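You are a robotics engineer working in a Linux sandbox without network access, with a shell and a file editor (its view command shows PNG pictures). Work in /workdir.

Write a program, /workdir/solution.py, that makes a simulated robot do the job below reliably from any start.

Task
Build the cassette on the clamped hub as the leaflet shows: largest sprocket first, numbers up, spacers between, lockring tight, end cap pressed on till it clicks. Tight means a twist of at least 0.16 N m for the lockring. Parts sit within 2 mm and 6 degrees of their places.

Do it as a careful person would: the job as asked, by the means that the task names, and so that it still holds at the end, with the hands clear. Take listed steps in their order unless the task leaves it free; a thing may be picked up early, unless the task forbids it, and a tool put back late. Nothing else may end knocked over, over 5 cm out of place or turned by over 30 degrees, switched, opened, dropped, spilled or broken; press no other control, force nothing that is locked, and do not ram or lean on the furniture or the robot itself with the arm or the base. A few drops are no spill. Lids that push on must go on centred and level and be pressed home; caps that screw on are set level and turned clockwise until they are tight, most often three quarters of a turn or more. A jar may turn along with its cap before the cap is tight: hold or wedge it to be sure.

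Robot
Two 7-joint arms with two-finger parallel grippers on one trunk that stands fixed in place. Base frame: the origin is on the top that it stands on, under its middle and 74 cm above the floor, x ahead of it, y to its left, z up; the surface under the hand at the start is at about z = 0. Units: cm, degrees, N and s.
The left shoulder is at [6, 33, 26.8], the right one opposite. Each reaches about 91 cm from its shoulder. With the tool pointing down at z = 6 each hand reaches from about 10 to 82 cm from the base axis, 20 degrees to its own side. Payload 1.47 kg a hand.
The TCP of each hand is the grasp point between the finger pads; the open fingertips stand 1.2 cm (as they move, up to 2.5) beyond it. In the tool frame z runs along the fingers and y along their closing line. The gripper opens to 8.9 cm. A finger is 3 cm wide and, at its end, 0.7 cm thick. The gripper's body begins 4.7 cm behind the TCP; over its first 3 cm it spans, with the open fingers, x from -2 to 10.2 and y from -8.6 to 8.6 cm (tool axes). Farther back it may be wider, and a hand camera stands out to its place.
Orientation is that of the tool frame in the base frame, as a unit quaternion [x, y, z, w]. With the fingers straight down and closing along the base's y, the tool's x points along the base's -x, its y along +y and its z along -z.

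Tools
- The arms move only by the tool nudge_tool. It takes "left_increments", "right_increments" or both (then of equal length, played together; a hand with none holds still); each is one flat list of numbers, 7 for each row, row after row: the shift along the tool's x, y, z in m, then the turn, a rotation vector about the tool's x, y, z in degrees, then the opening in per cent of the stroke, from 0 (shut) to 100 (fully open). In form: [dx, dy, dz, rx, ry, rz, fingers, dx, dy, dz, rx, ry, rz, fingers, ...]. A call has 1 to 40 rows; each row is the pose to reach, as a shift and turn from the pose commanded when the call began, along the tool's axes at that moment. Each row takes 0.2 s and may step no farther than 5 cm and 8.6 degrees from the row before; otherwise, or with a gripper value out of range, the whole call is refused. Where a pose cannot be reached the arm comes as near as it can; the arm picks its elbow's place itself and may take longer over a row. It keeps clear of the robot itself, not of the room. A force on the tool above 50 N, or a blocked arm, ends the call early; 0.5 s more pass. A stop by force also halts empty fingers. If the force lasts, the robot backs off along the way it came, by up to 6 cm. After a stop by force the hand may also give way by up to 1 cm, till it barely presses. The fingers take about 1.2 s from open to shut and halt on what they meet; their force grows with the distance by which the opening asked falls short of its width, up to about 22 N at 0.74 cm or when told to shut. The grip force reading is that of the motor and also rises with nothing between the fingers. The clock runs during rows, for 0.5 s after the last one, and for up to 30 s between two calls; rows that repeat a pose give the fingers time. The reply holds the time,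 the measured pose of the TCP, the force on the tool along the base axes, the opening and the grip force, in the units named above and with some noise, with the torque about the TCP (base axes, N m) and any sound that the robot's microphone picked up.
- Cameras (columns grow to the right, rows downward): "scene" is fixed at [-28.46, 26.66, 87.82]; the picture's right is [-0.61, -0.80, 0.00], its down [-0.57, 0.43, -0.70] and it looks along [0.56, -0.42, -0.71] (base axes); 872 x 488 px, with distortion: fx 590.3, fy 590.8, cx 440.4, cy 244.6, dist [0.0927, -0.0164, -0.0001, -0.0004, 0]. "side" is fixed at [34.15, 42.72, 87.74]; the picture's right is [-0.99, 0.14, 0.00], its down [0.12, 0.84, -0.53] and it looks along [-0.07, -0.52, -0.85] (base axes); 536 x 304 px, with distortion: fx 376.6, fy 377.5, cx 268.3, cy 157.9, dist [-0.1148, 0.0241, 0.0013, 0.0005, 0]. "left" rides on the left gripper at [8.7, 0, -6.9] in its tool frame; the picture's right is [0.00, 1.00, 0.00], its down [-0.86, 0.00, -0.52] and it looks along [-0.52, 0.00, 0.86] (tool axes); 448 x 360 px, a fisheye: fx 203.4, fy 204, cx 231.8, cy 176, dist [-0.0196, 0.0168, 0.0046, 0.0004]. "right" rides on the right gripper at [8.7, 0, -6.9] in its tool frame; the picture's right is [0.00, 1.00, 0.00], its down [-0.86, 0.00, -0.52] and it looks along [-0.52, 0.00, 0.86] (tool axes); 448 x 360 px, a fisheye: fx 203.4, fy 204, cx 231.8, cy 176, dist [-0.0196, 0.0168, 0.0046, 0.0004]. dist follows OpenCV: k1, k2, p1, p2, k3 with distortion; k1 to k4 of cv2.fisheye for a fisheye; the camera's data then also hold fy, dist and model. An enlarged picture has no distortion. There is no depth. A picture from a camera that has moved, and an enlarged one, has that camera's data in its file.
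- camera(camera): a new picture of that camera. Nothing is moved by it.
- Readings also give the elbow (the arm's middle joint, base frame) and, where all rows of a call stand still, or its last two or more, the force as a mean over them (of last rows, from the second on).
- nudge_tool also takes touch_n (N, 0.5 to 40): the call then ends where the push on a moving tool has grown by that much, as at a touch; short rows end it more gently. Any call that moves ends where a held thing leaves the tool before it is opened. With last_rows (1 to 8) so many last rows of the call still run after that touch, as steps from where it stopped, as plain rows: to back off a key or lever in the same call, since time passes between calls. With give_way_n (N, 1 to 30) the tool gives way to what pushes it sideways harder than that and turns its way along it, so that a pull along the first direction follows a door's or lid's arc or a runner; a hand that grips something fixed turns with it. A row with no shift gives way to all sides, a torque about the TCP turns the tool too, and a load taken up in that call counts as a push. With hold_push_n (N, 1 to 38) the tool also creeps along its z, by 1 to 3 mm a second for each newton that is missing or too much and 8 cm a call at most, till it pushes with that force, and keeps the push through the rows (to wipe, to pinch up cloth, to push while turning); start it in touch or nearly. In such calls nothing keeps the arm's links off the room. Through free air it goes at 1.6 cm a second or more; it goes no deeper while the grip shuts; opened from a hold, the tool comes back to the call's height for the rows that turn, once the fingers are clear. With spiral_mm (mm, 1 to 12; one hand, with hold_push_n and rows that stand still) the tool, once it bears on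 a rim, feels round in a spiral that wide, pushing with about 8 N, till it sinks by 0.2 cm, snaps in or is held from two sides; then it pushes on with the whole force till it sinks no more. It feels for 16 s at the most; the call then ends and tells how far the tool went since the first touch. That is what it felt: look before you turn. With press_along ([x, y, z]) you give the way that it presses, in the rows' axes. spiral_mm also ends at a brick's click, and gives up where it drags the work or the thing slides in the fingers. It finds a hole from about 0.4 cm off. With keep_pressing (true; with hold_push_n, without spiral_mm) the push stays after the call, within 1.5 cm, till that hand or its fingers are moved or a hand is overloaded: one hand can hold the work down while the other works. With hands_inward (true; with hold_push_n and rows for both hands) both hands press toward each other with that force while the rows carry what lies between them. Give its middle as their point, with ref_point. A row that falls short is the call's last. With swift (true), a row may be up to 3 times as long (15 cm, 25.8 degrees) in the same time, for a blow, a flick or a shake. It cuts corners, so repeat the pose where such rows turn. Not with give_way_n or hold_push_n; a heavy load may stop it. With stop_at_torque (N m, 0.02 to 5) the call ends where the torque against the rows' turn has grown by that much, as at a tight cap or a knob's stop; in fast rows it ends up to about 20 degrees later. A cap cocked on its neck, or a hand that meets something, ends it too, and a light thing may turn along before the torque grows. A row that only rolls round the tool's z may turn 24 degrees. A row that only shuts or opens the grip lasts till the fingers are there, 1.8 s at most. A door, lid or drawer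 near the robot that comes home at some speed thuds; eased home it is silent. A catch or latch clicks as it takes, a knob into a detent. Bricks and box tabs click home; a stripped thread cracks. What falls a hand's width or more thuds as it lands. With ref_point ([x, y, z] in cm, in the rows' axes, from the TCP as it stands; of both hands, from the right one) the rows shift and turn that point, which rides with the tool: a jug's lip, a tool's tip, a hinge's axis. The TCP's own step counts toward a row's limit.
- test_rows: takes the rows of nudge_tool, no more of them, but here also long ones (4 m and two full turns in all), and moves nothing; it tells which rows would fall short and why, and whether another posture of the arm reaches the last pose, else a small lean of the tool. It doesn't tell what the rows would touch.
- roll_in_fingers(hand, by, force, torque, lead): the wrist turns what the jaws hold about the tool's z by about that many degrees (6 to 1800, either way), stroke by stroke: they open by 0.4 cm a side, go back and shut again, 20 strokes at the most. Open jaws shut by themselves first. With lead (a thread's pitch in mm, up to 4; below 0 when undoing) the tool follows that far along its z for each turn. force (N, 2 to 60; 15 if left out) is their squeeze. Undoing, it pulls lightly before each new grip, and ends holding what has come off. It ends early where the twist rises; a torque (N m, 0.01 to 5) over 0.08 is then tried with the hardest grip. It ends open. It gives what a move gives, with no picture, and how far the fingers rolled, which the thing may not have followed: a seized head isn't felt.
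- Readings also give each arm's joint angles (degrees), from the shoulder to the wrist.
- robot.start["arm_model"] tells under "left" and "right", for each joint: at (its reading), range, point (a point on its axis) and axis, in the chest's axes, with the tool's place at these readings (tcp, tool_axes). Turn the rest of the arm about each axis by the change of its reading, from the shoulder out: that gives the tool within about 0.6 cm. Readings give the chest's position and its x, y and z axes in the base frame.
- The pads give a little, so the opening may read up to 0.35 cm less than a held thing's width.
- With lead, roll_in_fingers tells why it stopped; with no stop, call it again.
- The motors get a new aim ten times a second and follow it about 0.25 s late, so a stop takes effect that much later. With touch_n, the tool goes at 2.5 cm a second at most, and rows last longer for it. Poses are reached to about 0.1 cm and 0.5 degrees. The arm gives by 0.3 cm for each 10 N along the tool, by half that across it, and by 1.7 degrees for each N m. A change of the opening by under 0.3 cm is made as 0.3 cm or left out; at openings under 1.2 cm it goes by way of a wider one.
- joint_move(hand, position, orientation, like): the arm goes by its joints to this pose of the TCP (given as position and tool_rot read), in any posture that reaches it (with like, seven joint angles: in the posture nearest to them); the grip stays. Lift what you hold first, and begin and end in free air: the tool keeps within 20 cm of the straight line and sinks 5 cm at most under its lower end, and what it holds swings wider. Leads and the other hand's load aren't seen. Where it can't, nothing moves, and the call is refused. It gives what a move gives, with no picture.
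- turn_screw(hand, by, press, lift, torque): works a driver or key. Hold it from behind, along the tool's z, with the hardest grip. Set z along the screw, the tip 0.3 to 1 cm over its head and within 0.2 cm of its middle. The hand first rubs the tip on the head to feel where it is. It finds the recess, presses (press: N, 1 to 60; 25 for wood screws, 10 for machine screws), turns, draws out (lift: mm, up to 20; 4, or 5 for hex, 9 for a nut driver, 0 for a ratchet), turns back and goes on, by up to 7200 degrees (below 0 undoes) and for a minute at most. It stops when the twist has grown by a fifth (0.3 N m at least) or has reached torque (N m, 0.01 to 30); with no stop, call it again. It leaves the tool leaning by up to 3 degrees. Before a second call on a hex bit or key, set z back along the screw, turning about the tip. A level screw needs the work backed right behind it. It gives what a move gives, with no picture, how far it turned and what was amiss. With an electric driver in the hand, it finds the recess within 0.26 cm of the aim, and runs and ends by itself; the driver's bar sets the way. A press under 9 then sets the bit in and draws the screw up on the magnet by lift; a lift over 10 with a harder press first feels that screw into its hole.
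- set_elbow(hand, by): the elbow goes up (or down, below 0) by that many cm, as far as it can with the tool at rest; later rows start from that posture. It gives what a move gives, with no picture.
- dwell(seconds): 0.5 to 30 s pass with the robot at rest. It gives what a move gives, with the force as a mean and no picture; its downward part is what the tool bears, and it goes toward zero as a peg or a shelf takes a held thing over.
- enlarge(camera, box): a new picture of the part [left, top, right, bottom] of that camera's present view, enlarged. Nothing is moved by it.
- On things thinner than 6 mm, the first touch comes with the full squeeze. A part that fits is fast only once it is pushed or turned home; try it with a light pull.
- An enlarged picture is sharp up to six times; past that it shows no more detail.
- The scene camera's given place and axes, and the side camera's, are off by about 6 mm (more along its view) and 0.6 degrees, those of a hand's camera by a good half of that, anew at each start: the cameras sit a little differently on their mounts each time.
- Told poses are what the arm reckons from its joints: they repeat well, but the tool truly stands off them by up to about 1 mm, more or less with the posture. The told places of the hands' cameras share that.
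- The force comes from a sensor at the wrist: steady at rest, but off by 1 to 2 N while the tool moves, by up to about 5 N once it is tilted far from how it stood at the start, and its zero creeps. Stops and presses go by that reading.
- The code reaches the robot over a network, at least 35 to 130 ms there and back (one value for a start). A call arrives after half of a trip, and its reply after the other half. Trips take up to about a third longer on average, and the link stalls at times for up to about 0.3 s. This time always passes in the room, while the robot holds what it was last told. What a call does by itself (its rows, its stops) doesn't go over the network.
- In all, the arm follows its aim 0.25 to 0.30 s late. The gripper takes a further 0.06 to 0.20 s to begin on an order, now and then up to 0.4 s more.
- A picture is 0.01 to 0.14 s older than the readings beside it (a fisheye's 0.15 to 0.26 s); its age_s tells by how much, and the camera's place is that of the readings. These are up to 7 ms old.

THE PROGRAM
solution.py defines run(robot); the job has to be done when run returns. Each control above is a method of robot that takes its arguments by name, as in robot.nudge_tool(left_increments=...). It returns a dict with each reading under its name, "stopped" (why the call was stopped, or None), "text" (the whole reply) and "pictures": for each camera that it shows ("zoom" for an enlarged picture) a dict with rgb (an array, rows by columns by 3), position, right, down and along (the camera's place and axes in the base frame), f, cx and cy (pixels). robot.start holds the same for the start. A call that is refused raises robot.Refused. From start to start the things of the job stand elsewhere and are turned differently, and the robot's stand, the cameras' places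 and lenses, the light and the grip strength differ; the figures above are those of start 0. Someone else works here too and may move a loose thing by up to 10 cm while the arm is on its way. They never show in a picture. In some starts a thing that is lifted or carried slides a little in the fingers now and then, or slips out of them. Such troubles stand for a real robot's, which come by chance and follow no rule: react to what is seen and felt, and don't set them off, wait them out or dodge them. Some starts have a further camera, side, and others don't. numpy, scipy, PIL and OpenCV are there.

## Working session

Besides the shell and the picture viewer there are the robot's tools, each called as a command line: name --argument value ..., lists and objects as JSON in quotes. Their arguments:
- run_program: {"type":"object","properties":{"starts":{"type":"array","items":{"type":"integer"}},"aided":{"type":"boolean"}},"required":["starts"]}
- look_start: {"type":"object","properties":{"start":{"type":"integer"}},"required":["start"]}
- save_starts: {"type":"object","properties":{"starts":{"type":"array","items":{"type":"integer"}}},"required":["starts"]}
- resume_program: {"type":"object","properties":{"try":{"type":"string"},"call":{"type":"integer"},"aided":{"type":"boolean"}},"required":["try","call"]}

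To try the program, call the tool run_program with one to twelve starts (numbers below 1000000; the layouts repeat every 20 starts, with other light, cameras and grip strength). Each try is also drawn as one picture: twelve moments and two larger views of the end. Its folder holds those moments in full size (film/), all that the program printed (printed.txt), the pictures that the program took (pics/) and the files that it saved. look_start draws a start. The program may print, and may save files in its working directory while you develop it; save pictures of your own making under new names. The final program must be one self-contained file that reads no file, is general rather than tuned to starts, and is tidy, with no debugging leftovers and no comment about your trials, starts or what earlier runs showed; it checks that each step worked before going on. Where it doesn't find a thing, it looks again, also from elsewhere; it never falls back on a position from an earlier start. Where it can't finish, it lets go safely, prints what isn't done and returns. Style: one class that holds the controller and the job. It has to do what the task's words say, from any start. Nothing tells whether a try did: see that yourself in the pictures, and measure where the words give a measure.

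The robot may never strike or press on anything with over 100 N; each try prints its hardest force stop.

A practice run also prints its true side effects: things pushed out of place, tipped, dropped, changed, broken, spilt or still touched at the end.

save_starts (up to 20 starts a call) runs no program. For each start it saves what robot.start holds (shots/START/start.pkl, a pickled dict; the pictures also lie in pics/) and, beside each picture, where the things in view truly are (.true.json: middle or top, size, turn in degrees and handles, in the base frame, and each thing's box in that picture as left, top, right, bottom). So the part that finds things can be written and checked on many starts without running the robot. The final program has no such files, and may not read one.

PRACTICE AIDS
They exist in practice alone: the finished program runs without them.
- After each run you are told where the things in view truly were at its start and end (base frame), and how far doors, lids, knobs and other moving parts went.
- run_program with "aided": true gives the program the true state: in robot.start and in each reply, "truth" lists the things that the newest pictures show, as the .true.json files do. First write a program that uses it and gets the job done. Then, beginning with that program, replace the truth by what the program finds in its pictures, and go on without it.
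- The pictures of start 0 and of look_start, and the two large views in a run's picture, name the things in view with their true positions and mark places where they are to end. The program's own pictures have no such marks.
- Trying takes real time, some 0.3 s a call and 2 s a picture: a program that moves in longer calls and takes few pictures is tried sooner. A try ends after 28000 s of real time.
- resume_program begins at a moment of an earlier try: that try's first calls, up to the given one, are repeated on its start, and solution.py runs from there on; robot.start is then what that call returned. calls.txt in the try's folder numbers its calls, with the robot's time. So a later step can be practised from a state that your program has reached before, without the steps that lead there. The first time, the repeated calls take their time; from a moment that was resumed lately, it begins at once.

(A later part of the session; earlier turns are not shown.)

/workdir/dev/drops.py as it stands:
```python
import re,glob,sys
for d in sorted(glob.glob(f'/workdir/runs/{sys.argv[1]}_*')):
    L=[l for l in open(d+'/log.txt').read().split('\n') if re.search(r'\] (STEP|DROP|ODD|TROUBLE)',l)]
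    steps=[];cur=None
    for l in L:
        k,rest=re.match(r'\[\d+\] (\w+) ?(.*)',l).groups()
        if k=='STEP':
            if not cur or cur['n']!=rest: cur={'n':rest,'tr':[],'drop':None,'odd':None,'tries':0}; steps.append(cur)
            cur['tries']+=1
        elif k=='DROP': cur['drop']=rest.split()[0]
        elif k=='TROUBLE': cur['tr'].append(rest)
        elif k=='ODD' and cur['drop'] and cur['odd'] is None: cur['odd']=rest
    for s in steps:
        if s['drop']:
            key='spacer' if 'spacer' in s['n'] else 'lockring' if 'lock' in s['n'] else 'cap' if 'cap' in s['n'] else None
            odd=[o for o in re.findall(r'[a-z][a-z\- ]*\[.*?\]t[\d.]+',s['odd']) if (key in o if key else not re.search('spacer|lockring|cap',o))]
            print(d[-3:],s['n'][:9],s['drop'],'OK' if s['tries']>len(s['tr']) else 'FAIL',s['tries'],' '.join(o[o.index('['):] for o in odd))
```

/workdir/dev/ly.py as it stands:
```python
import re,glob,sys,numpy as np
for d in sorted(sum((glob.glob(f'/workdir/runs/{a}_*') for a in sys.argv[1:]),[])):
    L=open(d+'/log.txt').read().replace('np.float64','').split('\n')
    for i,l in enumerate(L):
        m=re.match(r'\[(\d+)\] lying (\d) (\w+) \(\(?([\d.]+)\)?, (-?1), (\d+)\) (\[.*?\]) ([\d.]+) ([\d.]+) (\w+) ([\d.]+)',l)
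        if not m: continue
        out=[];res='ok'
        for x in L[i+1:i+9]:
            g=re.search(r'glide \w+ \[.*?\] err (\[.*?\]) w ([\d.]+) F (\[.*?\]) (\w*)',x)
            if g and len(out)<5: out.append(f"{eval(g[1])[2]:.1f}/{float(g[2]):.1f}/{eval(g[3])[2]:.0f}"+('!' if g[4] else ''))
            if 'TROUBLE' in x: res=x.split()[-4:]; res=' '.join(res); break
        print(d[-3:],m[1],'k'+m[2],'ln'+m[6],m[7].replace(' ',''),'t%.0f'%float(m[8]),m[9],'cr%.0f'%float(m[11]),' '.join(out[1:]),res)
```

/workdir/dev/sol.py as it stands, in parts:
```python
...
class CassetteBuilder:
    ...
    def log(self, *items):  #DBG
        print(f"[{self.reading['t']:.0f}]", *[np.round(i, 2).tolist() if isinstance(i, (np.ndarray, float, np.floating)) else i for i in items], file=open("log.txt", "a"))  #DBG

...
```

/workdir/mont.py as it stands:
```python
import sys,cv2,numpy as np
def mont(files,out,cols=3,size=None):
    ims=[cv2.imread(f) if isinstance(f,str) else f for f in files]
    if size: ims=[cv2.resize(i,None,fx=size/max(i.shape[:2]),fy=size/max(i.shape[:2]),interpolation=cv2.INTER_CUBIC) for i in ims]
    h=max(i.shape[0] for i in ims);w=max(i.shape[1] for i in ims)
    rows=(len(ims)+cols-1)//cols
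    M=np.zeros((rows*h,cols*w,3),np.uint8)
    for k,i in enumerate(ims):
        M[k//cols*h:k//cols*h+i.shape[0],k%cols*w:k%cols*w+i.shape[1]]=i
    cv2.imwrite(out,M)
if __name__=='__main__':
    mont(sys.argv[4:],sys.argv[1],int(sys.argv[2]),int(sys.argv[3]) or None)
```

```bash
cd /workdir; cat src/pa_ring.py src/pb_job.py
```

```text
    # ------------------------------------------------------------------ round parts

    def rim_track(self, name, top, part, lean, bearing):
        """The way to take a round part by its rim; leaning fingers hold it near their lower edge.

        The last spacers are held less deep, so that they reach the splines before the fingertips reach the stack.
        """
        face, depth = part[:, 2], ROUND[name][5] - 0.25 * ("spacer" in name and len(self.stacked) > 7)
        closing = unit(np.cross(heading(bearing), face))
        axes = turn(closing, lean) @ tool_frame(-face, closing)
        along, high, aside = axes[:, 2], axes[:, 0] * np.sign(lean), min(1, abs(lean) / 25)
        tips = top + face * ((1.5 - aside) * high @ face - depth) + high * aside
        grasp = tips + along * (min(0, (tips[2] - 1.5 * abs(axes[2, 0]) + 0.2) / -along[2]) - finger_reach(2 * ROUND[name][0]))
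        return [(grasp + p, axes) for p in (-along * 8, -along * 4, ORIGIN, UP * 1.5, UP * 1.5 - along * 4)]

    def take_round(self, name, tops, part=LEVEL):
        """Takes the handiest of some round parts, striking it from the list; gives the hand and its pose in the tool."""
        radius, askew = ROUND[name][0], bool(part[2, 2] < 0.99)
        part = part if askew else LEVEL
        bearings = bearing_of(part[:, 2]) + np.array([-15, 0, 15, 165, 180, 195]) if askew else range(0, 360, 20)
        for leans in ([0], [0, 15, -15, 25, -25, 35, -35, 45, -45])[askew:]:
            holds = [(n, lean, b) for n in range(len(tops)) for lean in leans for b in bearings]
            tracks = [self.rim_track(name, tops[n], part, lean, b) for n, lean, b in holds]
            if min(self.costs(hand, tracks, 2 * radius + 1).min() for hand in HANDS) < 150:
                break
        beside = [any(0 < np.linalg.norm(top - tops[n]) < 7 and abs(unit(top - tops[n]) @ track[0][1][:, 1]) > 0.7
                      for top in tops) for (n, _, _), track in zip(holds, tracks)]
        sights = np.array([np.linspace(p + axes @ CAMERA_PLACE, track[2][0], 6) for track in tracks for p, axes in track[1:2]])
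        past_mast = (np.linalg.norm(sights[:, :, None] - MAST_BALLS[:, :3], axis=3) - MAST_BALLS[:, 3]).min((1, 2))
        extra = 4 * np.abs([lean for _, lean, _ in holds]) + 40 * np.array(beside) + 40 * np.maximum(4 - past_mast, 0)
        extra += [600 * (1 + track[0][1][2, 2]) * askew for track in tracks]
        hand, best = self.send(tracks, 2 * radius + (1 if "spacer" in name else 1.6), extra)
        n, lean, bearing = holds[best]
        guess = tops.pop(n)
        self.glide(hand, tracks[best][1:2])
        picture = self.snap(hand, guess, radius + 2)
        for rise in (0, 1, 2, -1.3, -2.6):
            top, _, share = self.find_round(picture, name, guess + rise * UP, 1.3 + 0.3 * abs(rise), part)
            self.log('take', name, hand, lean, bearing, top, top - guess, share)  #DBG
            settled = min(abs(top[2] - guess[2] - rise), abs(top[2] - guess[2])) < 0.6
            if share > 0.55 and settled and top[2] > ROUND[name][2] - 0.4:
                break
        else:
            raise RuntimeError(f"the {name} is not where it was seen")
        track = self.rim_track(name, top, part, lean, bearing)
        self.pick(hand, track, 2 * radius - 0.22, 2 * radius + 0.2, 0.6)
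        grasp, axes = track[2]
        self.load[hand] = np.array([[*(top - grasp - UP * ROUND[name][2] / 2) @ axes, radius + 0.4]])
        return hand, (top - grasp) @ axes, axes.T @ part

    def round_in_hand(self, hand, name, offset, held):
        """Where a round part sits in the fingers: the middle of its top and its axes, in the tool frame."""
        p, axes = self.pose(hand)
        top, part = p + axes @ offset, axes @ held
        picture = self.snap(hand, top - part[:, 2] * ROUND[name][2] / 2, ROUND[name][0] + 1.3)
        starts = [(0.1, part)] + [(1.0, turn(axes[:, 1], tilt) @ part) for tilt in (0, 15, -15, 30, -30)]
        top, part, share = max((self.find_round(picture, name, top, *start, True) for start in starts), key=share_of)
        self.log('in hand', name, 'slide', (top - p) @ axes - offset, np.degrees(part[:2, 2]), share)  #DBG
        if share < 0.45:
            raise RuntimeError(f"the {name} does not show in the fingers")
        return (top - p) @ axes, axes.T @ part

    def set_round(self, hand, name, offset, held, start, rest, force):
        """Lines a held round part up with the hub, its top at the height start, and lowers it toward the height rest.

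        It is let go once it is within 0.3 cm of that, or as near as the fingertips allow.
        """
        above = AXLE_TOP + ROUND[name][4] * (name != "spacer") + 1.9
        turns = [turn(UP, b) @ held.T for b in range(0, 360, 20)]
        tracks = [[(level(self.axis[hand], z) - a @ offset, a) for z in (above + 2.5, above, rest)] for a in turns]
        self.glide(hand, tracks[self.go(hand, tracks)][1:2])
        self.placed.add(name)
        for n in range(4):
            offset, held = self.round_in_hand(hand, name, offset, held)
            axis, axes = self.find_stack(hand), self.pose(hand)[1]
            tilt = np.degrees(np.cross(axes @ held[:, 2], UP))
            axes = turn(tilt, np.linalg.norm(tilt) > 3) @ axes
            goal = rest
            if name == "spacer":
                tips = axes[2] @ (UP * finger_reach(self.width(hand)) - offset) - 1.5 * abs(axes[2, 0])
                goal, axis = rest - SPACER_THICK - tips, axis - axes @ SPACER_BIAS
                axis = axis + self.miss()  #DBG
            self.glide(hand, [(level(axis, z) - axes @ offset, axes) for z in (above - 0.8, start)], rest=0, step=1.5)
            if self.thread(hand, offset, level(axis, goal - 0.3), axes, goal + 0.3, force) or n == 3:
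                break
            self.glide(hand, [(level(axis, above) - axes @ offset, axes)], step=1.5)
        self.let_go(hand, 2 * ROUND[name][0] + 0.9)
        if not self.shift(hand, UP * (20.5 - self.aim[hand][0][2])):
            self.back_off(hand)

    def miss(self):  #DBG
        return 0  #DBG

    def centre_spacer(self, hand, top, bearings):
        """Closes the jaws loosely round a spacer that hangs on the splines, so that it is centred and drops.

        Tells whether they still feel it there afterwards.
        """
        self.park(OTHER[hand])
        self.grip(hand, 7)
        low = max(top - 0.1, BODY_TOP - 1.5) + finger_reach(2 * SPACER_RADIUS)
        tracks = self.hub_tracks(hand, (22, 20.5, low), bearings)
        _, (high, axes), _ = tracks[self.go(hand, tracks)]
        self.glide(hand, [(high, axes)])
        p = self.find_stack(hand) + UP * low
        self.glide(hand, [(p, axes)], touch_n=4)
        self.grip(hand, 2 * SPACER_RADIUS + 0.2)
        self.glide(hand, [(p + axes[:, 1] * aside, axes) for aside in (0.14, -0.14, 0)], step=0.06, touch_n=6)
        self.grip(hand, 3.7)
        hangs = self.width(hand) > 3.9
        self.log('hangs', self.width(hand))  #DBG
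        self.grip(hand, 5.5)
        self.glide(hand, [(high, axes)])
        return hangs

    def take_spacer(self):
        """Takes a spacer from its peg, or one that has been dropped."""
        known, self.spacers = self.spacers, []
        known = known or next(filter(None, map(self.pegged_spacers, islice(self.viewpoints(), 3))), [])
        stray = (not known or self.attempt == 1) and self.stray_spacer()
        if not known and not stray:
            raise RuntimeError("no spacer is to be seen")
        taken = self.take_round("spacer", [stray[0]], stray[1]) if stray else self.take_round("pegged spacer", known)
        self.spacers = known
        return taken

    def fit_spacer(self, k):
        hand, top = self.nearer_hand(), seat(k) + PLATE_THICK / 2 + SPACER_THICK
        if "spacer" not in self.placed:
            hand, offset, held = self.take_spacer()
            self.set_round(hand, "spacer", offset, held, 15.3, top, 5)
            if self.spacer_shows(hand, self.find_stack(hand) + UP * top):
                return self.placed.remove("spacer")
        for n in range(3):
            if n == 2:
                self.press(hand, top, 3.9)
            hangs = self.centre_spacer(hand, top, range(80 * n, 80 * n + 60, 20))
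            if self.spacer_shows(hand, self.find_stack(hand) + UP * top):
                return self.placed.remove("spacer")
        if not hangs and self.stray_spacer():
            self.placed.remove("spacer")
        raise RuntimeError("the spacer does not go home")

    def take_loose(self, name):
        """Finds a round part on the bench and takes it."""
        for picture in self.viewpoints():
            found = [self.find_round(picture, name, guess, 1.0) for guess in self.loose_guesses(picture, name)[:5]]
            self.log('loose', name, [(np.round(f[0], 1).tolist(), round(f[2], 2)) for f in found])  #DBG
            for top, _, share in sorted(found, key=share_of, reverse=True):
                if share > 0.7:
                    sight = top - self.camera(picture)[0]
                    rise = ROUND[name][4] - top[2]
                    if abs(rise) < 6:
                        return self.take_round(name, [top + sight * rise / sight[2]])
        raise RuntimeError(f"the {name} is not to be seen")

    def twist_held(self, hand):
        """The twist in N m that the gripped lockring bears when the fingers try to turn it on."""
        self.grip(hand, 0)
        slack, twists = self.reading[hand + "_moment"][2], []
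        for _ in range(4):
            p, axes = self.aim[hand]
            self.glide(hand, [(p, turn(UP, -2) @ axes)], spin=1, rest=2)
            twists.append(self.reading[hand + "_moment"][2] - slack)
        self.grip(hand, 5.2)
        self.log('twists', np.array(twists))  #DBG
        return np.median(twists)

    def lockring_there(self, hand):
        """Whether jaws that stand open round the lockring's place meet it when they close."""
        self.grip(hand, 2.8)
        there = self.width(hand) > 3.3
        self.grip(hand, 5.2)
        return there

    def fit_lockring(self):
        hand, just_set = self.nearer_hand(), "lockring" not in self.placed
        if just_set:
            hand, offset, held = self.take_loose("lockring")
            self.set_round(hand, "lockring", offset, held, 17.0, LOCKRING_SET, 6)
        self.park(OTHER[hand])
        self.park(hand)
        self.grip(hand, 5.2)
        tracks = self.hub_tracks(hand, (22, 20, 17))
        track = tracks[self.go(hand, tracks)]
        self.glide(hand, track[1:2])
        axis, axes = self.find_stack(hand), track[0][1]
        for n in range(5):
            tips = level(axis, max(LOCKRING_SET - 0.2 * n, LOCKRING_TIGHT + 0.1) - 0.7)
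            self.glide(hand, [(tips + UP * finger_reach(3.8), axes)], opening=5.2, touch_n=5)
            if n == 0 and not just_set and not self.lockring_there(hand):
                self.placed.remove("lockring")
                raise RuntimeError("the lockring is not on the hub")
            reply = self.robot.roll_in_fingers(hand=hand, by=720, lead=1.0, torque=0.22)
            self.take_in(hand, reply)
            self.log('roll', reply['fingers rolled'], reply['stopped'], reply['text'].split('strokes')[1][:150], self.pose(hand)[0])  #DBG
            axes = upright(bearing_of(self.aim[hand][1][:, 0]))
            if reply["fingers rolled"] < 715 or n == 4:
                self.glide(hand, [(tips + UP * finger_reach(3.8), axes)], opening=5.2, touch_n=5)
                if self.twist_held(hand) > 0.185:
                    break
        else:
            raise RuntimeError("the lockring does not come tight")
        self.shift(hand, 4 * UP)
        if self.press(hand, LOCKRING_TIGHT, 2.5) > 0.2:
            raise RuntimeError("the lockring is tight but not down on the sprockets")

    def fit_cap(self):
        hand = self.nearer_hand()
        if "end cap" not in self.placed:
            hand, offset, held = self.take_loose("end cap")
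            self.heard = ""
            self.set_round(hand, "end cap", offset, held, 18.6, CAP_HOME + 0.6, 14)
        for force in (24, 30, 36):
            height = self.press(hand, CAP_HOME, 0.3, force)
            if height < 0.25 and ("snap" in self.heard or "click" in self.heard):
                return
            if height < -0.3:
                self.placed.remove("end cap")
                raise RuntimeError("the end cap is not on the axle")
        raise RuntimeError("the end cap does not click home")

    # ------------------------------------------------------------------ the job

    def clear_hands(self):
        """Draws both hands clear of the work and puts down whatever they hold."""
        for hand in sorted(HANDS, key=lambda hand: not self.opening[hand]):
            with suppress(RuntimeError, self.robot.Refused):
                if not self.opening[hand] and self.clearance(hand, self.joints(hand))[0] < 2:
                    self.shift(hand, 5 * UP, step=1.5)
                    self.log('lifted clear')  #DBG
                if not self.opening[hand] and hand in self.source:
                    self.put_back(hand)
            with suppress(RuntimeError, self.robot.Refused):
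                if not self.opening[hand]:
                    self.lay_down(hand)
            with suppress(RuntimeError, self.robot.Refused):
                self.back_off(hand)
                self.park(hand)

    def persist(self, name, step):
        """Tries a step until it has worked; tells whether it did."""
        for self.attempt in range(6):
            try:
                self.log('STEP', name)  #DBG
                step()
                return True
            except (RuntimeError, self.robot.Refused) as trouble:
                print(f"{name}: {trouble}")
                self.log('TROUBLE', name, trouble)  #DBG
                self.on_trouble()  #DBG
                self.clear_hands()
        return False

    def on_trouble(self):  #DBG
        self.truth_log('trouble')  #DBG

    def truth_log(self, tag):  #DBG
        if 'truth' not in self.robot.start: return  #DBG
        T = {}  #DBG
        for cam in ('scene', self.nearer_hand()) if tag == 'trouble' else (self.nearer_hand(),):  #DBG
            T.update({(t['name'], *t['centre']): {**t, 'name': t['name'].replace('shiny ', '').replace('-tooth sprocket', '').replace('sprocket ', '')} for t in self.robot.camera(camera=cam).get('truth', [])})  #DBG
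        near = lambda t: np.linalg.norm(np.array(t['centre'][:2]) - self.hub[:2])  #DBG
        if self.hub is not None: self.log('TRUTH', tag, ' '.join(f"{t['name'][:12]}:{t['centre'][2]}" + (f"(d{near(t):.1f},t{t['tilt']})" if t['tilt'] > 1 or near(t) > .17 else '') for t in sorted(T.values(), key=lambda t: t['centre'][2]) if near(t) < 5))  #DBG
        if tag == 'trouble': self.log('ALL', ' '.join(f"{t['name'][:12]}{t['centre']}t{t['tilt']}" for t in T.values()).replace(', ', ','))  #DBG

    def steps(self):
        steps = [("survey", self.survey)]
        for k, (teeth, _) in enumerate(PLATES):
            steps.append((f"{teeth}-tooth sprocket" if teeth else "spoke guard", partial(self.fit_plate, k)))
            if 0 < k < len(PLATES) - 1:
                steps.append((f"spacer {k}", partial(self.fit_spacer, k)))
        return steps + [("lockring", self.fit_lockring), ("end cap", self.fit_cap)]

    def build(self):
        steps = self.steps()
        while steps and self.persist(*steps[0]):
            steps.pop(0)
            self.checkpoint(len(steps))  #DBG
            if len(steps) % 2 and 2 < len(steps) < 19: self.truth_log('step')  #DBG
        self.clear_hands()
        print("Not done: " + ", ".join(name for name, _ in steps) if steps else "The cassette is built.")

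    def checkpoint(self, n):  #DBG
        import pickle  #DBG
        d = {k: v for k, v in self.__dict__.items() if k not in ('robot', 'reading', 'log', 'wide')}  #DBG
        d['last'] = {k: v for k, v in self.reading.items() if k not in ('pictures', 'truth')}  #DBG
        d['first'] = {**d['last'], 'pictures': {h: {**self.robot.start['pictures'][h], 'rgb': np.zeros((360, 448, 0), np.uint8)} for h in HANDS}}  #DBG
        pickle.dump(d, open(f'left{n}.pkl', 'wb'))  #DBG


def run(robot):
    CassetteBuilder(robot).build()
```

```bash
cd /workdir; python3 dev/drops.py 047 | cut -c1-200 | head -70; cat dev/x47.py; cat dev/xp.py
```

```text
276 spoke gua hub FAIL 6 [36.1,-13.3,17.1]t154
277 spoke gua hub OK 3 [31.1,0.8,17.6]t26
277 spacer 3 top OK 2 [24.3,13.0,2.7]t20
277 20-tooth  hub FAIL 6 [25.2,-4.2,0.8]t9
278 32-tooth  carry OK 4 [38.5,27.3,3.1]t159
278 28-tooth  top OK 3 [46.3,-8.9,2.3]t3
278 spacer 3 carry OK 4 [27.9,32.7,0.8]t21 [31.1,32.6,0.8]t18 [40.7,23.8,0.1]t0 [45.2,27.6,2.3]t43
279 spoke gua hub OK 3 [30.6,-4.4,17.5]t27
279 spacer 3 hub OK 6 [30.5,-4.3,14.0]t39 [33.5,-18.8,0.7]t16
280 spoke gua carry OK 2 [33.1,-16.8,2.0]t164
280 spacer 1 top OK 3 
280 20-tooth  hub FAIL 6 [25.8,-9.0,10.4]t180 [25.4,-9.6,15.0]t38
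281 32-tooth  hub OK 2 [31.3,11.0,17.4]t26
281 spacer 2 top OK 3 
281 25-tooth  hub OK 2 [30.8,11.0,10.9]t180 [30.9,11.7,14.6]t36
281 16-tooth  hub OK 2 [30.8,11.0,10.9]t180 [43.3,19.1,0.8]t169
281 spacer 7 hub OK 3 [43.7,11.8,0.1]t180
281 14-tooth  top FAIL 6 [30.8,11.0,10.9]t180 [15.3,33.9,0.1]t180
282 32-tooth  top FAIL 6 [45.3,26.8,1.4]t12
283 spoke gua top OK 2 [39.1,-26.8,5.2]t25
283 spacer 2 top OK 3 [19.6,12.0,0.9]t157
283 22-tooth  carry OK 5 [28.6,6.3,2.3]t152
283 18-tooth  top OK 4 [24.5,20.3,2.3]t0
284 spoke gua hub OK 2 [35.5,16.1,17.6]t25
284 spacer 3 top OK 3 [26.2,32.8,0.1]t180
284 20-tooth  hub OK 4 [35.6,16.7,15.0]t39
284 18-tooth  top FAIL 6 [27.5,41.7,4.8]t138
285 spoke gua top OK 4 [41.0,-39.8,1.9]t166
285 spacer 4 hub FAIL 6 [31.1,-8.5,14.1]t46
286 32-tooth  carry FAIL 6 [46.6,13.6,1.0]t8
287 32-tooth  top OK 2 [50.1,41.0,1.2]t10
287 spacer 2 top OK 3 [22.8,11.7,1.2]t147
287 22-tooth  hub OK 2 [35.7,16.1,16.0]t41
287 16-tooth  hub OK 2 [35.4,15.2,14.3]t21

class Drop(CassetteBuilder):
    mode=None
    def drop(self,hand):
        p,ax=self.aim[hand]; d=self.dice; self.log('DROP',self.mode,p); self.mode=None
        self.glide(hand,[(p+level(d.normal(0,.2,2),0),turn(d.normal(0,2,3),1)@ax)])
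        self.missed=self.pose(hand)[0]
        self.let_go(hand,min(8.9,self.width(hand)+1.2)); self.glide(hand,[self.aim[hand]],rest=5); raise RuntimeError('dropped')
    def pick(self,hand,track,*a):
        super().pick(hand,track,*a)
        if self.mode=='top': self.drop(hand)
    def hop(self,hand,q):
        if self.mode=='carry' and not self.opening[hand]:
            q0=self.joints(hand); super().hop(hand,q0+(q-q0)*self.dice.uniform(.25,.9)); self.drop(hand)
        return super().hop(hand,q)
    def glide(self,hand,poses,**o):
        p,ax=self.aim[hand]; g=poses[-1][0]
        if self.mode=='hub' and not self.opening[hand] and g[2]<p[2]-2.3 and g[2]>13 and np.linalg.norm((g-self.hub)[:2])<8:
            super().glide(hand,[(p+(g-p)*self.dice.uniform(0,.8),ax)]); self.drop(hand)
        return super().glide(hand,poses,**o)
    def on_trouble(self):
        T={}
        for cam in ('scene',self.nearer_hand()):
            for t in self.robot.camera(camera=cam).get('truth',[]): T[(t['name'],*t['centre'])]=t
        near=lambda t: np.linalg.norm(np.array(t['centre'][:2])-self.hub[:2])
        def odd(t):
            n=t['name']
            if 'spacer' in n: return not (t['tilt']<2 and (abs(t['centre'][2]-2.7)<.15 or near(t)<.2))
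            if 'lockring' in n or 'cap' in n: return t['tilt']>2 or t['centre'][2]>3
            return ('sprocket' in n or 'guard' in n) and abs(t['tilt']-90)>5 and not (t['tilt']<1 and t['centre'][2]>10 and near(t)<.2)
        self.log('ODD',' '.join(f"{t['name'].replace('shiny ','').replace('sprocket','')[:13]}{t['centre']}t{t['tilt']}" for t in T.values() if odd(t)).replace(', ',','))
def run(robot):
    c=Drop(robot); d=c.dice=np.random.default_rng(int(abs(robot.start['left_position'][0]*1000+robot.start['right_position'][1]*77)))
    drops=plan(d)
    for n,(name,step) in enumerate(c.steps()[:NSTEPS]):
        c.mode=drops.get(n)
        ok=c.persist(name,step); c.checkpoint(20-n)
        if n in drops: c.truth_log('step')
        if not ok: break
    c.clear_hands(); print('END',name,ok,drops)

NSTEPS=21
def plan(d):
    m=lambda: str(d.choice(['top','carry','hub'],p=[.3,.25,.45]))
    steps=[int(d.choice([1,2])),int(d.choice([4,6,8,10])),int(d.choice([12,14])),int(d.choice([16,18])),int(d.choice([3,5,7,9])),int(d.choice([11,13,15,17])),19,20]
    return {n:m() for n in steps}
```

```bash
cd /workdir; python3 dev/ly.py 045 047 | cut -c1-220 | head -80; cat dev/off.py; cat dev/ds.py
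```

```text
244 338 k0 ln25 [42.44,24.59,2.34] t15 0.65 cr0 -0.0/6.3/1 0.0/5.0/1 -0.0/5.0/0 -0.1/5.0/0 ok
244 456 k1 ln40 [46.9,41.3,2.16] t18 0.71 cr0 0.0/5.9/1 0.1/5.0/2 -0.0/5.0/-0 0.1/5.0/-0 ok
246 121 k0 ln40 [48.67,-8.5,1.52] t11 0.64 cr0 -0.0/6.3/1 0.0/5.0/1 -0.1/5.0/0 0.0/5.0/0 ok
246 239 k1 ln15 [45.77,37.19,2.83] t5 0.69 cr0 -0.0/5.9/-0 -0.0/5.1/0 0.0/5.1/-1 -0.0/5.1/-1 ok
247 126 k0 ln15 [44.09,-8.32,2.4] t1 0.7 cr0 -0.0/6.3/-0 0.1/5.0/2 -0.0/3.2/-0! has lost its part
247 171 k0 ln15 [44.04,-8.56,2.35] t2 0.73 cr0 0.0/6.3/1 0.1/5.0/2 -0.0/3.7/-0! has lost its part
247 223 k0 ln15 [44.02,-8.85,2.48] t3 0.68 cr0 0.0/6.3/1 0.1/2.9/2! has lost its part
247 270 k0 ln25 [44.14,-8.15,2.36] t12 0.69 cr0 -0.0/6.3/0 0.0/5.1/-0 0.1/5.1/-0 -0.0/5.1/-0 ok
247 392 k1 ln25 [50.57,40.43,1.24] t10 0.71 cr0 0.0/5.8/-0 0.1/5.1/2 -0.0/4.9/-2 0.1/4.9/-2 ok
249 115 k0 ln25 [46.84,-12.79,1.53] t11 0.78 cr0 0.0/6.3/-0 0.0/5.1/-0 -0.0/5.1/-1 0.0/5.1/-1 ok
249 230 k1 ln25 [44.48,36.33,4.17] t16 0.48 cr0 -0.0/5.9/0 0.0/5.1/0 0.0/5.1/-1 -0.0/5.1/-1 ok
254 129 k0 ln25 [49.58,-7.44,5.43] t25 0.49 cr0 -0.1/6.3/0 0.0/5.1/1 0.0/5.1/-0 0.0/5.1/-0 ok
254 240 k1 ln40 [38.71,41.5,7.73] t56 0.6 cr8 0.0/5.9/0 0.0/5.1/0 -0.0/5.0/-1 0.0/5.0/-1 ok
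276 113 k0 ln25 [29.48,-52.97,5.38] t36 0.57 cr0 -0.0/6.3/1 -0.0/5.1/1 -0.0/5.1/0 -0.1/5.1/1 ok
276 194 k0 ln15 [45.71,-13.82,0.86] t5 0.72 cr0 -0.0/6.3/0 0.0/5.0/0 -0.0/5.0/-0 -0.0/5.0/-0 ok
276 246 k0 ln15 [45.27,-13.77,0.88] t5 0.77 cr0 0.9/6.3/1! way to the part
276 289 k0 ln15 [45.27,-13.8,0.88] t5 0.78 cr0 0.8/6.3/1! -0.0/0.0/0 has lost its part
276 339 k0 ln15 [45.26,-13.9,0.85] t5 0.69 cr0 0.8/6.3/0! 0.0/0.0/-0 has lost its part
277 208 k0 ln25 [36.63,-8.07,2.16] t16 0.69 cr0 -0.1/6.3/-0 -0.0/5.1/-0 -0.1/5.1/-1 0.0/5.1/-1 ok
277 1016 k5 ln40 [25.05,-4.21,0.76] t9 0.63 cr61 0.6/3.5/0! -0.0/0.0/-1 has lost its part
277 1088 k5 ln40 [25.09,-4.17,0.76] t9 0.63 cr62 0.6/3.5/1! -0.0/0.0/1 has lost its part
277 1141 k5 ln25 [25.09,-4.17,0.73] t9 0.66 cr84 1.7/3.5/-0! way to the part
277 1194 k5 ln25 [25.16,-4.18,0.78] t9 0.67 cr82 1.6/3.5/0! way to the part
277 1268 k5 ln25 [25.1,-4.19,0.78] t9 0.52 cr99 1.2/3.5/-0! way to the part
278 184 k1 ln40 [38.52,27.36,3.06] t21 0.72 cr0 0.1/5.9/3 0.1/5.0/6 -0.0/5.0/-1 -0.0/5.0/-1 ok
278 237 k1 ln40 [40.7,26.65,2.81] t15 0.61 cr0 -0.0/5.9/0 0.0/5.1/1 -0.1/1.2/0! has lost its part
278 282 k1 ln40 [40.66,26.8,2.84] t15 0.73 cr0 0.0/5.9/0 0.0/5.0/0 0.0/5.0/-0 0.0/5.0/-1 ok
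278 443 k2 ln15 [46.36,-8.79,2.32] t3 0.57 cr0 0.0/5.1/0 0.1/0.5/3 0.0/5.0/1 closed on something else
278 490 k2 ln15 [45.3,-7.07,2.29] t0 0.67 cr0 0.1/5.1/1 0.2/4.2/4 0.0/4.2/-0 0.0/4.2/-0 ok
279 128 k0 ln15 [31.72,-14.16,3.36] t2 0.81 cr0 -0.1/6.3/-0 0.0/5.0/-0 -0.0/5.0/-1 -0.0/5.0/-1 has lost its part
279 178 k0 ln15 [31.24,-16.87,3.07] t5 0.77 cr0 -0.0/6.2/-0 -0.0/5.0/0 -0.0/5.0/-1 0.0/5.0/-1 ok
280 136 k0 ln25 [33.07,-16.66,2.16] t16 0.84 cr0 -0.1/6.3/-1 -0.0/5.0/-1 0.0/5.0/-1 0.0/5.0/-1 ok
281 260 k1 ln40 [32.28,19.01,7.31] t71 0.47 cr9 -0.0/5.9/-0 -0.0/5.1/0 -0.0/5.1/-2 0.0/5.1/-2 ok
281 1049 k7 ln40 [43.27,19.09,0.73] t11 0.53 cr0 0.0/2.6/0 0.1/1.9/0 0.0/1.9/-1 0.0/1.9/-0 ok
283 120 k0 ln40 [38.96,-26.84,5.25] t25 0.66 cr0 0.0/6.3/0 -0.0/5.0/0 -0.0/5.0/-0 -0.0/5.0/-0 ok
283 542 k4 ln40 [28.6,6.23,2.33] t28 0.3 cr0  where it was seen
283 584 k4 ln40 [28.59,6.3,2.21] t31 0.25 cr0  where it was seen
283 623 k4 ln40 [28.56,6.21,2.22] t31 0.19 cr0  where it was seen
283 664 k4 ln40 [28.63,6.16,2.3] t29 0.4 cr0 0.3/3.8/2! 0.0/2.9/1 -0.0/2.9/-0 -0.0/2.9/-0 ok
283 1060 k6 ln15 [24.41,20.25,2.22] t0 0.63 cr0 0.1/3.1/2 0.2/2.1/4 -0.0/0.0/-0! has lost its part
283 1108 k6 ln15 [25.13,20.4,2.28] t0 0.55 cr0 0.1/3.1/2 0.1/2.1/4 -0.1/0.0/-0! has lost its part
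283 1155 k6 ln15 [25.68,20.95,2.22] t0 0.59 cr0 0.2/3.1/4 0.2/2.0/4 -0.1/2.0/-1 -0.0/2.0/-1 ok
284 132 k0 ln25 [32.43,26.01,3.12] t6 0.78 cr0 0.0/6.2/-0 0.2/5.0/5 -0.0/5.0/-0 -0.0/5.0/-0 ok
284 1278 k6 ln25 [27.4,41.8,4.77] t43 0.56 cr0 0.0/3.1/-0 0.1/2.2/2 0.0/2.2/-1 0.0/2.2/-1 ok
284 1354 k6 ln25 [45.71,11.52,0.64] t9 0.45 cr0 1.6/3.1/0! way to the part
284 1405 k6 ln25 [45.77,11.48,0.56] t9 0.31 cr0 2.2/3.1/0! way to the part
284 1452 k6 ln25 [45.77,11.43,0.54] t9 0.48 cr0 1.7/3.1/0! way to the part
284 1500 k6 ln25 [45.61,11.56,0.68] t8 0.3 cr0  where it was seen
285 318 k0 ln40 [41.04,-39.74,1.88] t14 0.56 cr0 -0.0/6.4/-1 0.0/5.1/-1 -0.0/5.1/-1 -0.0/5.1/-1 ok
286 186 k1 ln40 [46.6,13.59,1.01] t8 0.77 cr0 1.9/5.9/0! way to the part
286 230 k1 ln40 [46.71,13.5,1.02] t8 0.67 cr0 1.9/5.8/1! way to the part
286 275 k1 ln25 [46.6,13.49,0.99] t7 0.44 cr0 1.5/5.8/-0! way to the part
286 320 k1 ln25 [46.76,13.55,1.03] t8 0.43 cr0 0.6/5.8/1! -0.0/0.0/-0 has lost its part
286 373 k1 ln15 [46.58,13.11,0.58] t4 0.72 cr0 0.0/5.9/0 -0.0/0.6/-0! has lost its part
287 174 k1 ln25 [50.26,41.17,1.33] t10 0.72 cr0 0.0/5.9/0 0.0/5.1/1 0.0/4.9/-1 -0.0/4.9/-1 ok
287 748 k3 ln40 [29.82,40.01,6.23] t52 0.59 cr0 -0.0/4.5/0 0.0/3.7/1 -0.0/3.6/-0 -0.0/3.6/-0 ok
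287 810 k3 ln25 [35.68,30.66,2.92] t7 0.6 cr0 0.0/4.5/1 0.1/3.7/3 -0.1/3.7/0 0.1/3.7/0 ok
import sys,glob,json,pickle,time,os; sys.path.insert(0,'/workdir/dev'); sys.path.insert(0,'/workdir'); os.chdir('/workdir')
os.system('cat src/p*.py > dev/sol.py')
from sol import *
from true import TRUE
from mont import mont
np.set_printoptions(precision=2,suppress=True,linewidth=200)
class Fake:
    class Refused(Exception): pass
    def __init__(s,n): s.start=pickle.load(open(f'shots/{n%20}/start.pkl','rb'))
def ctl(n=0):
    c=CassetteBuilder(Fake(n)); c.log=lambda *a: print(*[np.round(i,2) if isinstance(i,(float,np.ndarray)) else i for i in a]); return c
def pic(f,hand='left'):
    j=json.load(open(f[:-4]+'.json')); j['rgb']=cv2.imread(f)[:,:,::-1].copy(); p=CassetteBuilder.develop(hand,j); p['rgb']=j['rgb']; p['file']=f; return p
def files(d): return sorted(glob.glob(f'runs/{d}/pics/*_zoom.png'),key=lambda f:int(os.path.basename(f).split('_')[0]))
def draw(c,p,shapes,k=2,col=(0,255,0)):
    im=cv2.resize(p['rgb'][:,:,::-1],None,fx=k,fy=k,interpolation=cv2.INTER_CUBIC)
    for s in shapes:
        for a,b in (c.project(p,s)+.5)*k-.5:
            if np.isfinite([a,b]).all() and np.abs([a,b]).max()<1e4:
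                a,b=a*.75+b*.25,a*.25+b*.75; cv2.line(im,tuple(int(v*16) for v in a),tuple(int(v*16) for v in b),col,1,cv2.LINE_AA,4)
    return im
def state(run,name):
    s=pickle.load(open(f'runs/{run}/{name}.pkl','rb')); c=ctl(0); c.robot.start=s.pop('first'); c.__dict__.update(s); c.reading=s['last']; return c
def why(c,hand,track,width,n=150):
    for m,(p,ax) in enumerate(track):
        q=c.rng.uniform([-120, -70, -120, 40, -170, 0, -170], [120, 90, 120, 170, 170, 150, 170],(n,7))
        q,ok=c.inverse(hand,p,ax,q,50); q=q[ok]
        q=q[np.minimum(q - JOINT_RANGE[:, 0], JOINT_RANGE[:, 1] - q).min(1)>13] if len(q) else q
        if not len(q): print('  ',m,'no ik'); continue
        g=c.clearance(hand,q,width,m>0,REST); b=g.argmax(); ce,r,link=c.balls(hand,q[b],width); k=(link>=2)&((link<8)|(m==0))
        bx=[]
        for middle,axes,half in c.boxes:
            out=np.abs((ce[0,k]-middle)@axes)-half; bx.append((np.linalg.norm(np.maximum(out,0),axis=1)+np.minimum(out.max(1),0)-r[k]).min())
        print('  ',m,len(q),g[b].round(1),q[b].round(),'col',drum_gap(ce[:,link>=3],r[link>=3],COLUMNS).round(1),'drums',drum_gap(ce[:,k],r[k],c.drums()).round(1),'box',np.round(bx,1))

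def at(d,t,n=1):
    """zoom pictures of a run taken at about time t"""
    T=[float(l.split()[1]) for l in open(f'runs/{d}/calls.txt') if 'enlarge' in l]; F=files(d)
    return [f for f,x in zip(F,T) if t-1.0<x<t+1.0]
from off import *
import re
def cases(runs=('047',),word='stray spacer'):
    for d in sorted(sum((glob.glob(f'runs/{r}_*') for r in runs),[])):
        d=d[5:]; log=open(f'runs/{d}/log.txt').read().split('\n')
        T=[float(l.split()[1]) for l in open(f'runs/{d}/calls.txt') if 'enlarge' in l]; F=files(d)
        for i,l in enumerate(log):
            if re.match(r'\[\d+\] '+word,l):
                t=int(l[1:l.index(']')]); hand=[x for x in log[:i] if 'glide' in x][-1].split()[2]
                odd=([x for x in log[:i] if 'ODD' in x] or [''])[-1]
                tr=[(np.array(eval(a)),float(b)) for a,b in re.findall(r'spacer(\[.*?\])t([\d.]+)',odd)]
                yield d,t,hand,[f for f,x in zip(F,T) if x<t+1][-3:],tr,l,log[i:]
def ctl_at(d):
    n=min(int(re.search(r'left(\d+)',f)[1]) for f in glob.glob(f'runs/{d}/left*.pkl')); return state(d,f'left{n}')
if __name__=='__main__':
    tiles=[];seen=set()
    for d,t,hand,fs,tr,l,_ in cases():
        c=ctl_at(d); p=pic(fs[0],hand); got=np.array(eval(l[l.index(' [')+1:l.rindex(']')+1])); sh=float(l.split()[-1])
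        for x,tilt in tr:
            u=c.project(p,x); H=p['rgb'].shape[0]
            if x[2]<9 and (u>45).all() and (u<H-45).all():
                key=(d,tuple(x.round()))
                if sum(k==key for k,_ in seen)>=2: continue
                seen.add((key,t)); im=cv2.resize(p['rgb'][int(u[1])-45:int(u[1])+45,int(u[0])-45:int(u[0])+45,::-1],(180,180),interpolation=cv2.INTER_CUBIC)
                cv2.putText(im,f"{d[-3:]} {t} t{tilt:.0f} {'HIT' if np.linalg.norm(got-x)<1.5 else '-'} {sh:.2f}",(2,12),0,.38,(0,255,0)); tiles.append(im)
    print(len(tiles),H); tiles+=[0*tiles[0]]*(-len(tiles)%8)
    cv2.imwrite('v/a.png',np.vstack([np.hstack(tiles[i:i+8]) for i in range(0,len(tiles),8)]))
```

```bash
cd /workdir; ls runs | sed 's/_start.*//' | sort | uniq -c | awk '$1>2{printf "%s:%s ",$2,$1}'; echo; for d in runs/03[6-9]_* runs/04[0-4]_* runs/046_*; do grep -q DROP $d/log.txt 2>/dev/null && continue; n=$(grep -c TROUBLE $d/log.txt 2>/dev/null); if [ "${n:-0}" -gt 0 ]; then echo "${d#runs/} $(grep TROUBLE $d/log.txt | sed 's/TROUBLE //; s/-tooth sprocket/T/; s/the //g' | cut -c1-48 | head -3 | tr '\n' '|') n=$n"; fi; done | cut -c1-200
```

```text
014:4 036:12 037:12 042:12 043:12 044:12 045:6 046:12 047:12 
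036_start200 [619] 18T plate does not show in fingers|[973] 12T neither arm can get to its work|[1026] 12T neither arm can get to its work| n=7
036_start201 [124] 32T plate does not show in fingers|[146] 32T plate is not in its slot|[188] 32T plate is not in its slot| n=6
036_start202 [68] spoke guard plate is not in its slot|[110] spoke guard plate is not in its slot|[221] 32T plate does not show in fingers| n=8
036_start203 [830] 14T plate is not in its slot|[879] 14T plate is not in its slot|[922] 14T plate is not in its slot| n=6
036_start204 [73] spoke guard right hand has lost its part|[80] spoke guard plate is not in its slot|[120] spoke guard plate is not in its slot| n=6
036_start205 [639] 22T plate does not go onto splines|[1231] 16T plate does not go home|[1363] 16T plate does not go home| n=4
036_start207 [847] 14T plate does not show in fingers|[1004] 12T plate does not show in fingers| n=2
036_start208 [482] spacer 4 spacer is not where it was seen|[592] spacer 4 spacer does not go home|[629] 20T plate is not in its slot| n=8
036_start209 [884] 12T plate does not show in fingers| n=1
036_start210 [544] spacer 5 left arm cannot get to its work|[843] 18T plate does not go home|[973] 18T plate does not go home| n=7
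036_start211 [784] 14T plate does not show in fingers|[829] 14T plate does not show in fingers| n=2
037_start202 [70] spoke guard plate is not in its slot| n=1
037_start205 [70] spoke guard plate is not in its slot| n=1
037_start212 [60] spoke guard plate is not in its slot|[97] spoke guard plate is not in its slot|[139] spoke guard plate is not in its slot| n=6
042_start200 [476] spacer 3 spacer is not on hub|[1063] spacer 8 spacer is not where it was seen|[1083] spacer 8 pegged spacer is not where it wa| n=7
042_start201 [448] spacer 3 spacer is not on hub|[619] spacer 3 spacer is not on hub|[775] spacer 3 spacer is not on hub| n=9
042_start212 [458] spacer 3 spacer is not on hub|[626] spacer 3 spacer is not on hub| n=2
042_start213 [298] spacer 1 spacer is not on hub|[475] spacer 1 spacer is not on hub|[645] spacer 1 spacer is not on hub| n=6
042_start214 [637] spacer 5 spacer is not on hub|[810] spacer 5 spacer is not on hub|[1001] spacer 5 spacer is not on hub| n=10
042_start217 [452] spacer 3 spacer is not on hub|[675] spacer 4 spacer is not on hub|[856] spacer 4 spacer is not on hub| n=7
042_start218 [375] spacer 2 spacer is not on hub|[558] spacer 2 spacer is not on hub|[710] spacer 2 spacer is not on hub| n=10
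042_start219 [280] spacer 1 spacer is not on hub|[447] spacer 1 spacer is not on hub|[599] spacer 1 spacer is not on hub| n=6
043_start234 [1281] lockring lockring does not come tight| n=1
043_start235 [74] spoke guard right hand has lost its part|[81] spoke guard plate is not in its slot|[120] spoke guard plate is not in its slot| n=6
043_start237 [1082] end cap end cap is not where it was seen| n=1
043_start239 [67] spoke guard plate is not in its slot|[109] spoke guard plate is not in its slot|[154] spoke guard plate is not in its slot| n=3
043_start240 [125] 32T left hand has lost its part|[133] 32T plate is not in its slot|[160] 32T plate is not to be seen| n=6
043_start241 [1201] end cap right arm met something on its wa| n=1
043_start242 [71] spoke guard plate is not in its slot|[119] spoke guard plate is not in its slot|[164] spoke guard plate is not in its slot| n=3
043_start243 [930] lockring lockring is not where it was seen|[948] lockring lockring is not where it was seen|[966] lockring lockring is not where it was seen| n=3
046_start264 [1173] end cap end cap is not where it was seen| n=1
046_start265 [659] 16T right hand has lost its part|[697] 16T fingers met something on their way to |[736] 16T fingers met something on their way to | n=6
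046_start267 [1154] end cap end cap is not where it was seen| n=1
046_start268 [779] 14T right hand has lost its part|[852] 14T fingers met something on their way to |[895] 14T left hand has lost its part| n=6
046_start272 [1099] end cap end cap is not where it was seen| n=1
```

```bash
cd /workdir; cat > dev/sl.py <<'E'
import glob,re,sys,numpy as np
for d in sorted(sum((glob.glob(f'runs/{r}_*') for r in sys.argv[1:]),[])):
    out=[]
    for l in open(d+'/log.txt'):
        m=re.match(r'\[(\d+)\] in hand (.+?) slide (\[.*?\]) (\[.*?\]) ([\d.]+)',l)
        if m:
            v=np.array(eval(m[3])); r=np.array(eval(m[4]))
            if float(m[5])>.4 and (np.linalg.norm(v)>.45): out.append(f"{m[1]}:{m[2][:4]}{np.round(v,1).tolist()}".replace(' ',''))
    if out: print(d[5:8],d[-3:],' '.join(out)[:330])
E
python3 dev/sl.py 043 044 046
```

```text
043 232 131:1[-0.3,0.0,0.5] 937:lock[-0.1,0.0,0.7]
046 264 290:spac[0.0,-0.0,-0.7] 603:6[-0.6,0.1,0.4]
046 267 937:lock[0.5,0.0,-0.4]
046 268 641:spac[0.0,-0.0,-0.4]
046 269 370:spac[1.2,-0.0,-1.0]
046 275 392:4[-0.1,0.0,0.9] 648:7[-0.4,-0.2,2.6] 1123:end[-0.4,0.1,0.2]
```

```bash
cd /workdir; grep -B14 -A1 -m1 LOST runs/046_start265/log.txt | cut -c1-190; echo; grep -B14 -A1 -m1 LOST runs/046_start268/log.txt | cut -c1-190
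```

```text
[640] glide right [25.55, -46.69, 44.29] err [0.01, 0.07, -0.02] w 8.4 F [0.1, 0.4, 0.5]  []
[642] jm right [30.59, -9.54, 27.86] [-21.58, -50.57, 45.89, 135.46, 37.74, 82.71, -41.63] dq 2.88 None
[644] glide right [30.59, -9.54, 27.86] err [0.01, 0.04, -0.0] w 8.4 F [-0.1, 0.2, 0.6]  []
[645] in hand 7 slide [0.05, -0.02, 0.0] [-0.21, -0.04, 0.07] 0.68
[645] glide right [30.68, -9.29, 24.38] err [0.01, -0.04, 0.03] w 8.4 F [-0.1, 0.2, 0.5]  []
[647] in hand 7 slide [0.0, -0.06, -0.05] [0.1, 0.12, -0.08] 0.55
[647] glide right [30.77, -9.11, 22.61] err [0.01, -0.03, -0.02] w 8.4 F [0.2, 0.3, 0.5]  []
[649] glide right [30.77, -9.11, 22.61] err [-0.0, -0.02, 0.01] w 6.91 F [-0.3, 0.3, 1.1]  []
[651] glide left [32.36, -6.43, 21.26] err [0.03, 0.01, -0.03] w 0.81 F [0.3, -0.9, 0.2]  []
[652] glide left [34.37, -2.95, 21.62] err [-0.03, 0.02, 0.01] w 0.81 F [0.5, -0.9, -0.2]  []
[654] jm left [25.55, 46.69, 44.29] [-35.0, -40.0, 0.0, 115.0, 0.0, 105.0, 120.0] dq 1.0 None
[657] in hand 7 slide [0.01, 0.02, 0.0] [0.09, 0.01, 0.08] 0.65
[657] stack [0.08, 0.03, 0.09] 0.44
[657] glide right [30.79, -8.98, 18.58] err [0.02, 0.0, 1.91] w 5.21 F [0.6, 0.9, 0.4] stopped in row 2 (right hand): the held thing left the tool; the comma []
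[659] LOST right [30.81, -8.98, 20.49] 5.21 stopped in row 2 (right hand): the held thing left the tool; the commanded pose is now the measured one 
[659] TROUBLE 16-tooth sprocket the right hand has lost its part

[759] glide right [25.55, -46.69, 44.29] err [0.03, 0.01, 0.03] w 7.63 F [0.2, -0.1, 0.0]  []
[761] jm right [25.44, 0.36, 28.08] [16.85, -27.66, 36.0, 130.28, 17.87, 68.66, -6.38] dq 0.55 None
[763] glide right [25.44, 0.36, 28.08] err [-0.03, -0.0, 0.01] w 7.63 F [-0.2, 0.1, 0.1]  []
[764] in hand 8 slide [0.28, 0.03, 0.35] [-0.04, -0.1, 0.23] 0.67
[764] glide right [25.64, 0.19, 24.59] err [-0.04, -0.01, -0.03] w 7.63 F [-0.2, 0.2, 0.3]  []
[766] in hand 8 slide [-0.0, 0.03, -0.02] [-0.12, 0.04, 0.17] 0.65
[766] glide right [25.74, 0.34, 22.78] err [-0.0, -0.01, -0.02] w 7.63 F [-0.1, -0.2, 0.4]  []
[768] glide right [25.74, 0.34, 22.78] err [-0.0, 0.0, 0.0] w 6.08 F [-0.4, -0.4, 0.5]  []
[770] glide left [27.24, 3.49, 21.26] err [0.05, 0.02, -0.0] w 0.79 F [0.5, -1.2, 0.2]  []
[772] glide left [29.06, 6.63, 21.58] err [0.0, 0.04, 0.01] w 0.79 F [0.7, -1.4, 0.2]  []
[773] jm left [25.55, 46.69, 44.29] [-35.0, -40.0, 0.0, 115.0, 0.0, 105.0, -25.1] dq 1.6 None
[777] in hand 8 slide [0.02, -0.02, -0.0] [-0.06, 0.12, -0.15] 0.61
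[777] stack [0.05, -0.01, 0.09] 0.4
[777] glide right [25.88, 0.93, 18.75] err [-0.04, 0.01, 0.06] w 4.0 F [-0.3, -0.4, 0.4] stopped in row 3 (right hand): the held thing left the tool; the comma []
[779] LOST right [25.84, 0.94, 18.81] 4.0 stopped in row 3 (right hand): the held thing left the tool; the commanded pose is now the measured one 
[779] TROUBLE 14-tooth sprocket the right hand has lost its part
```

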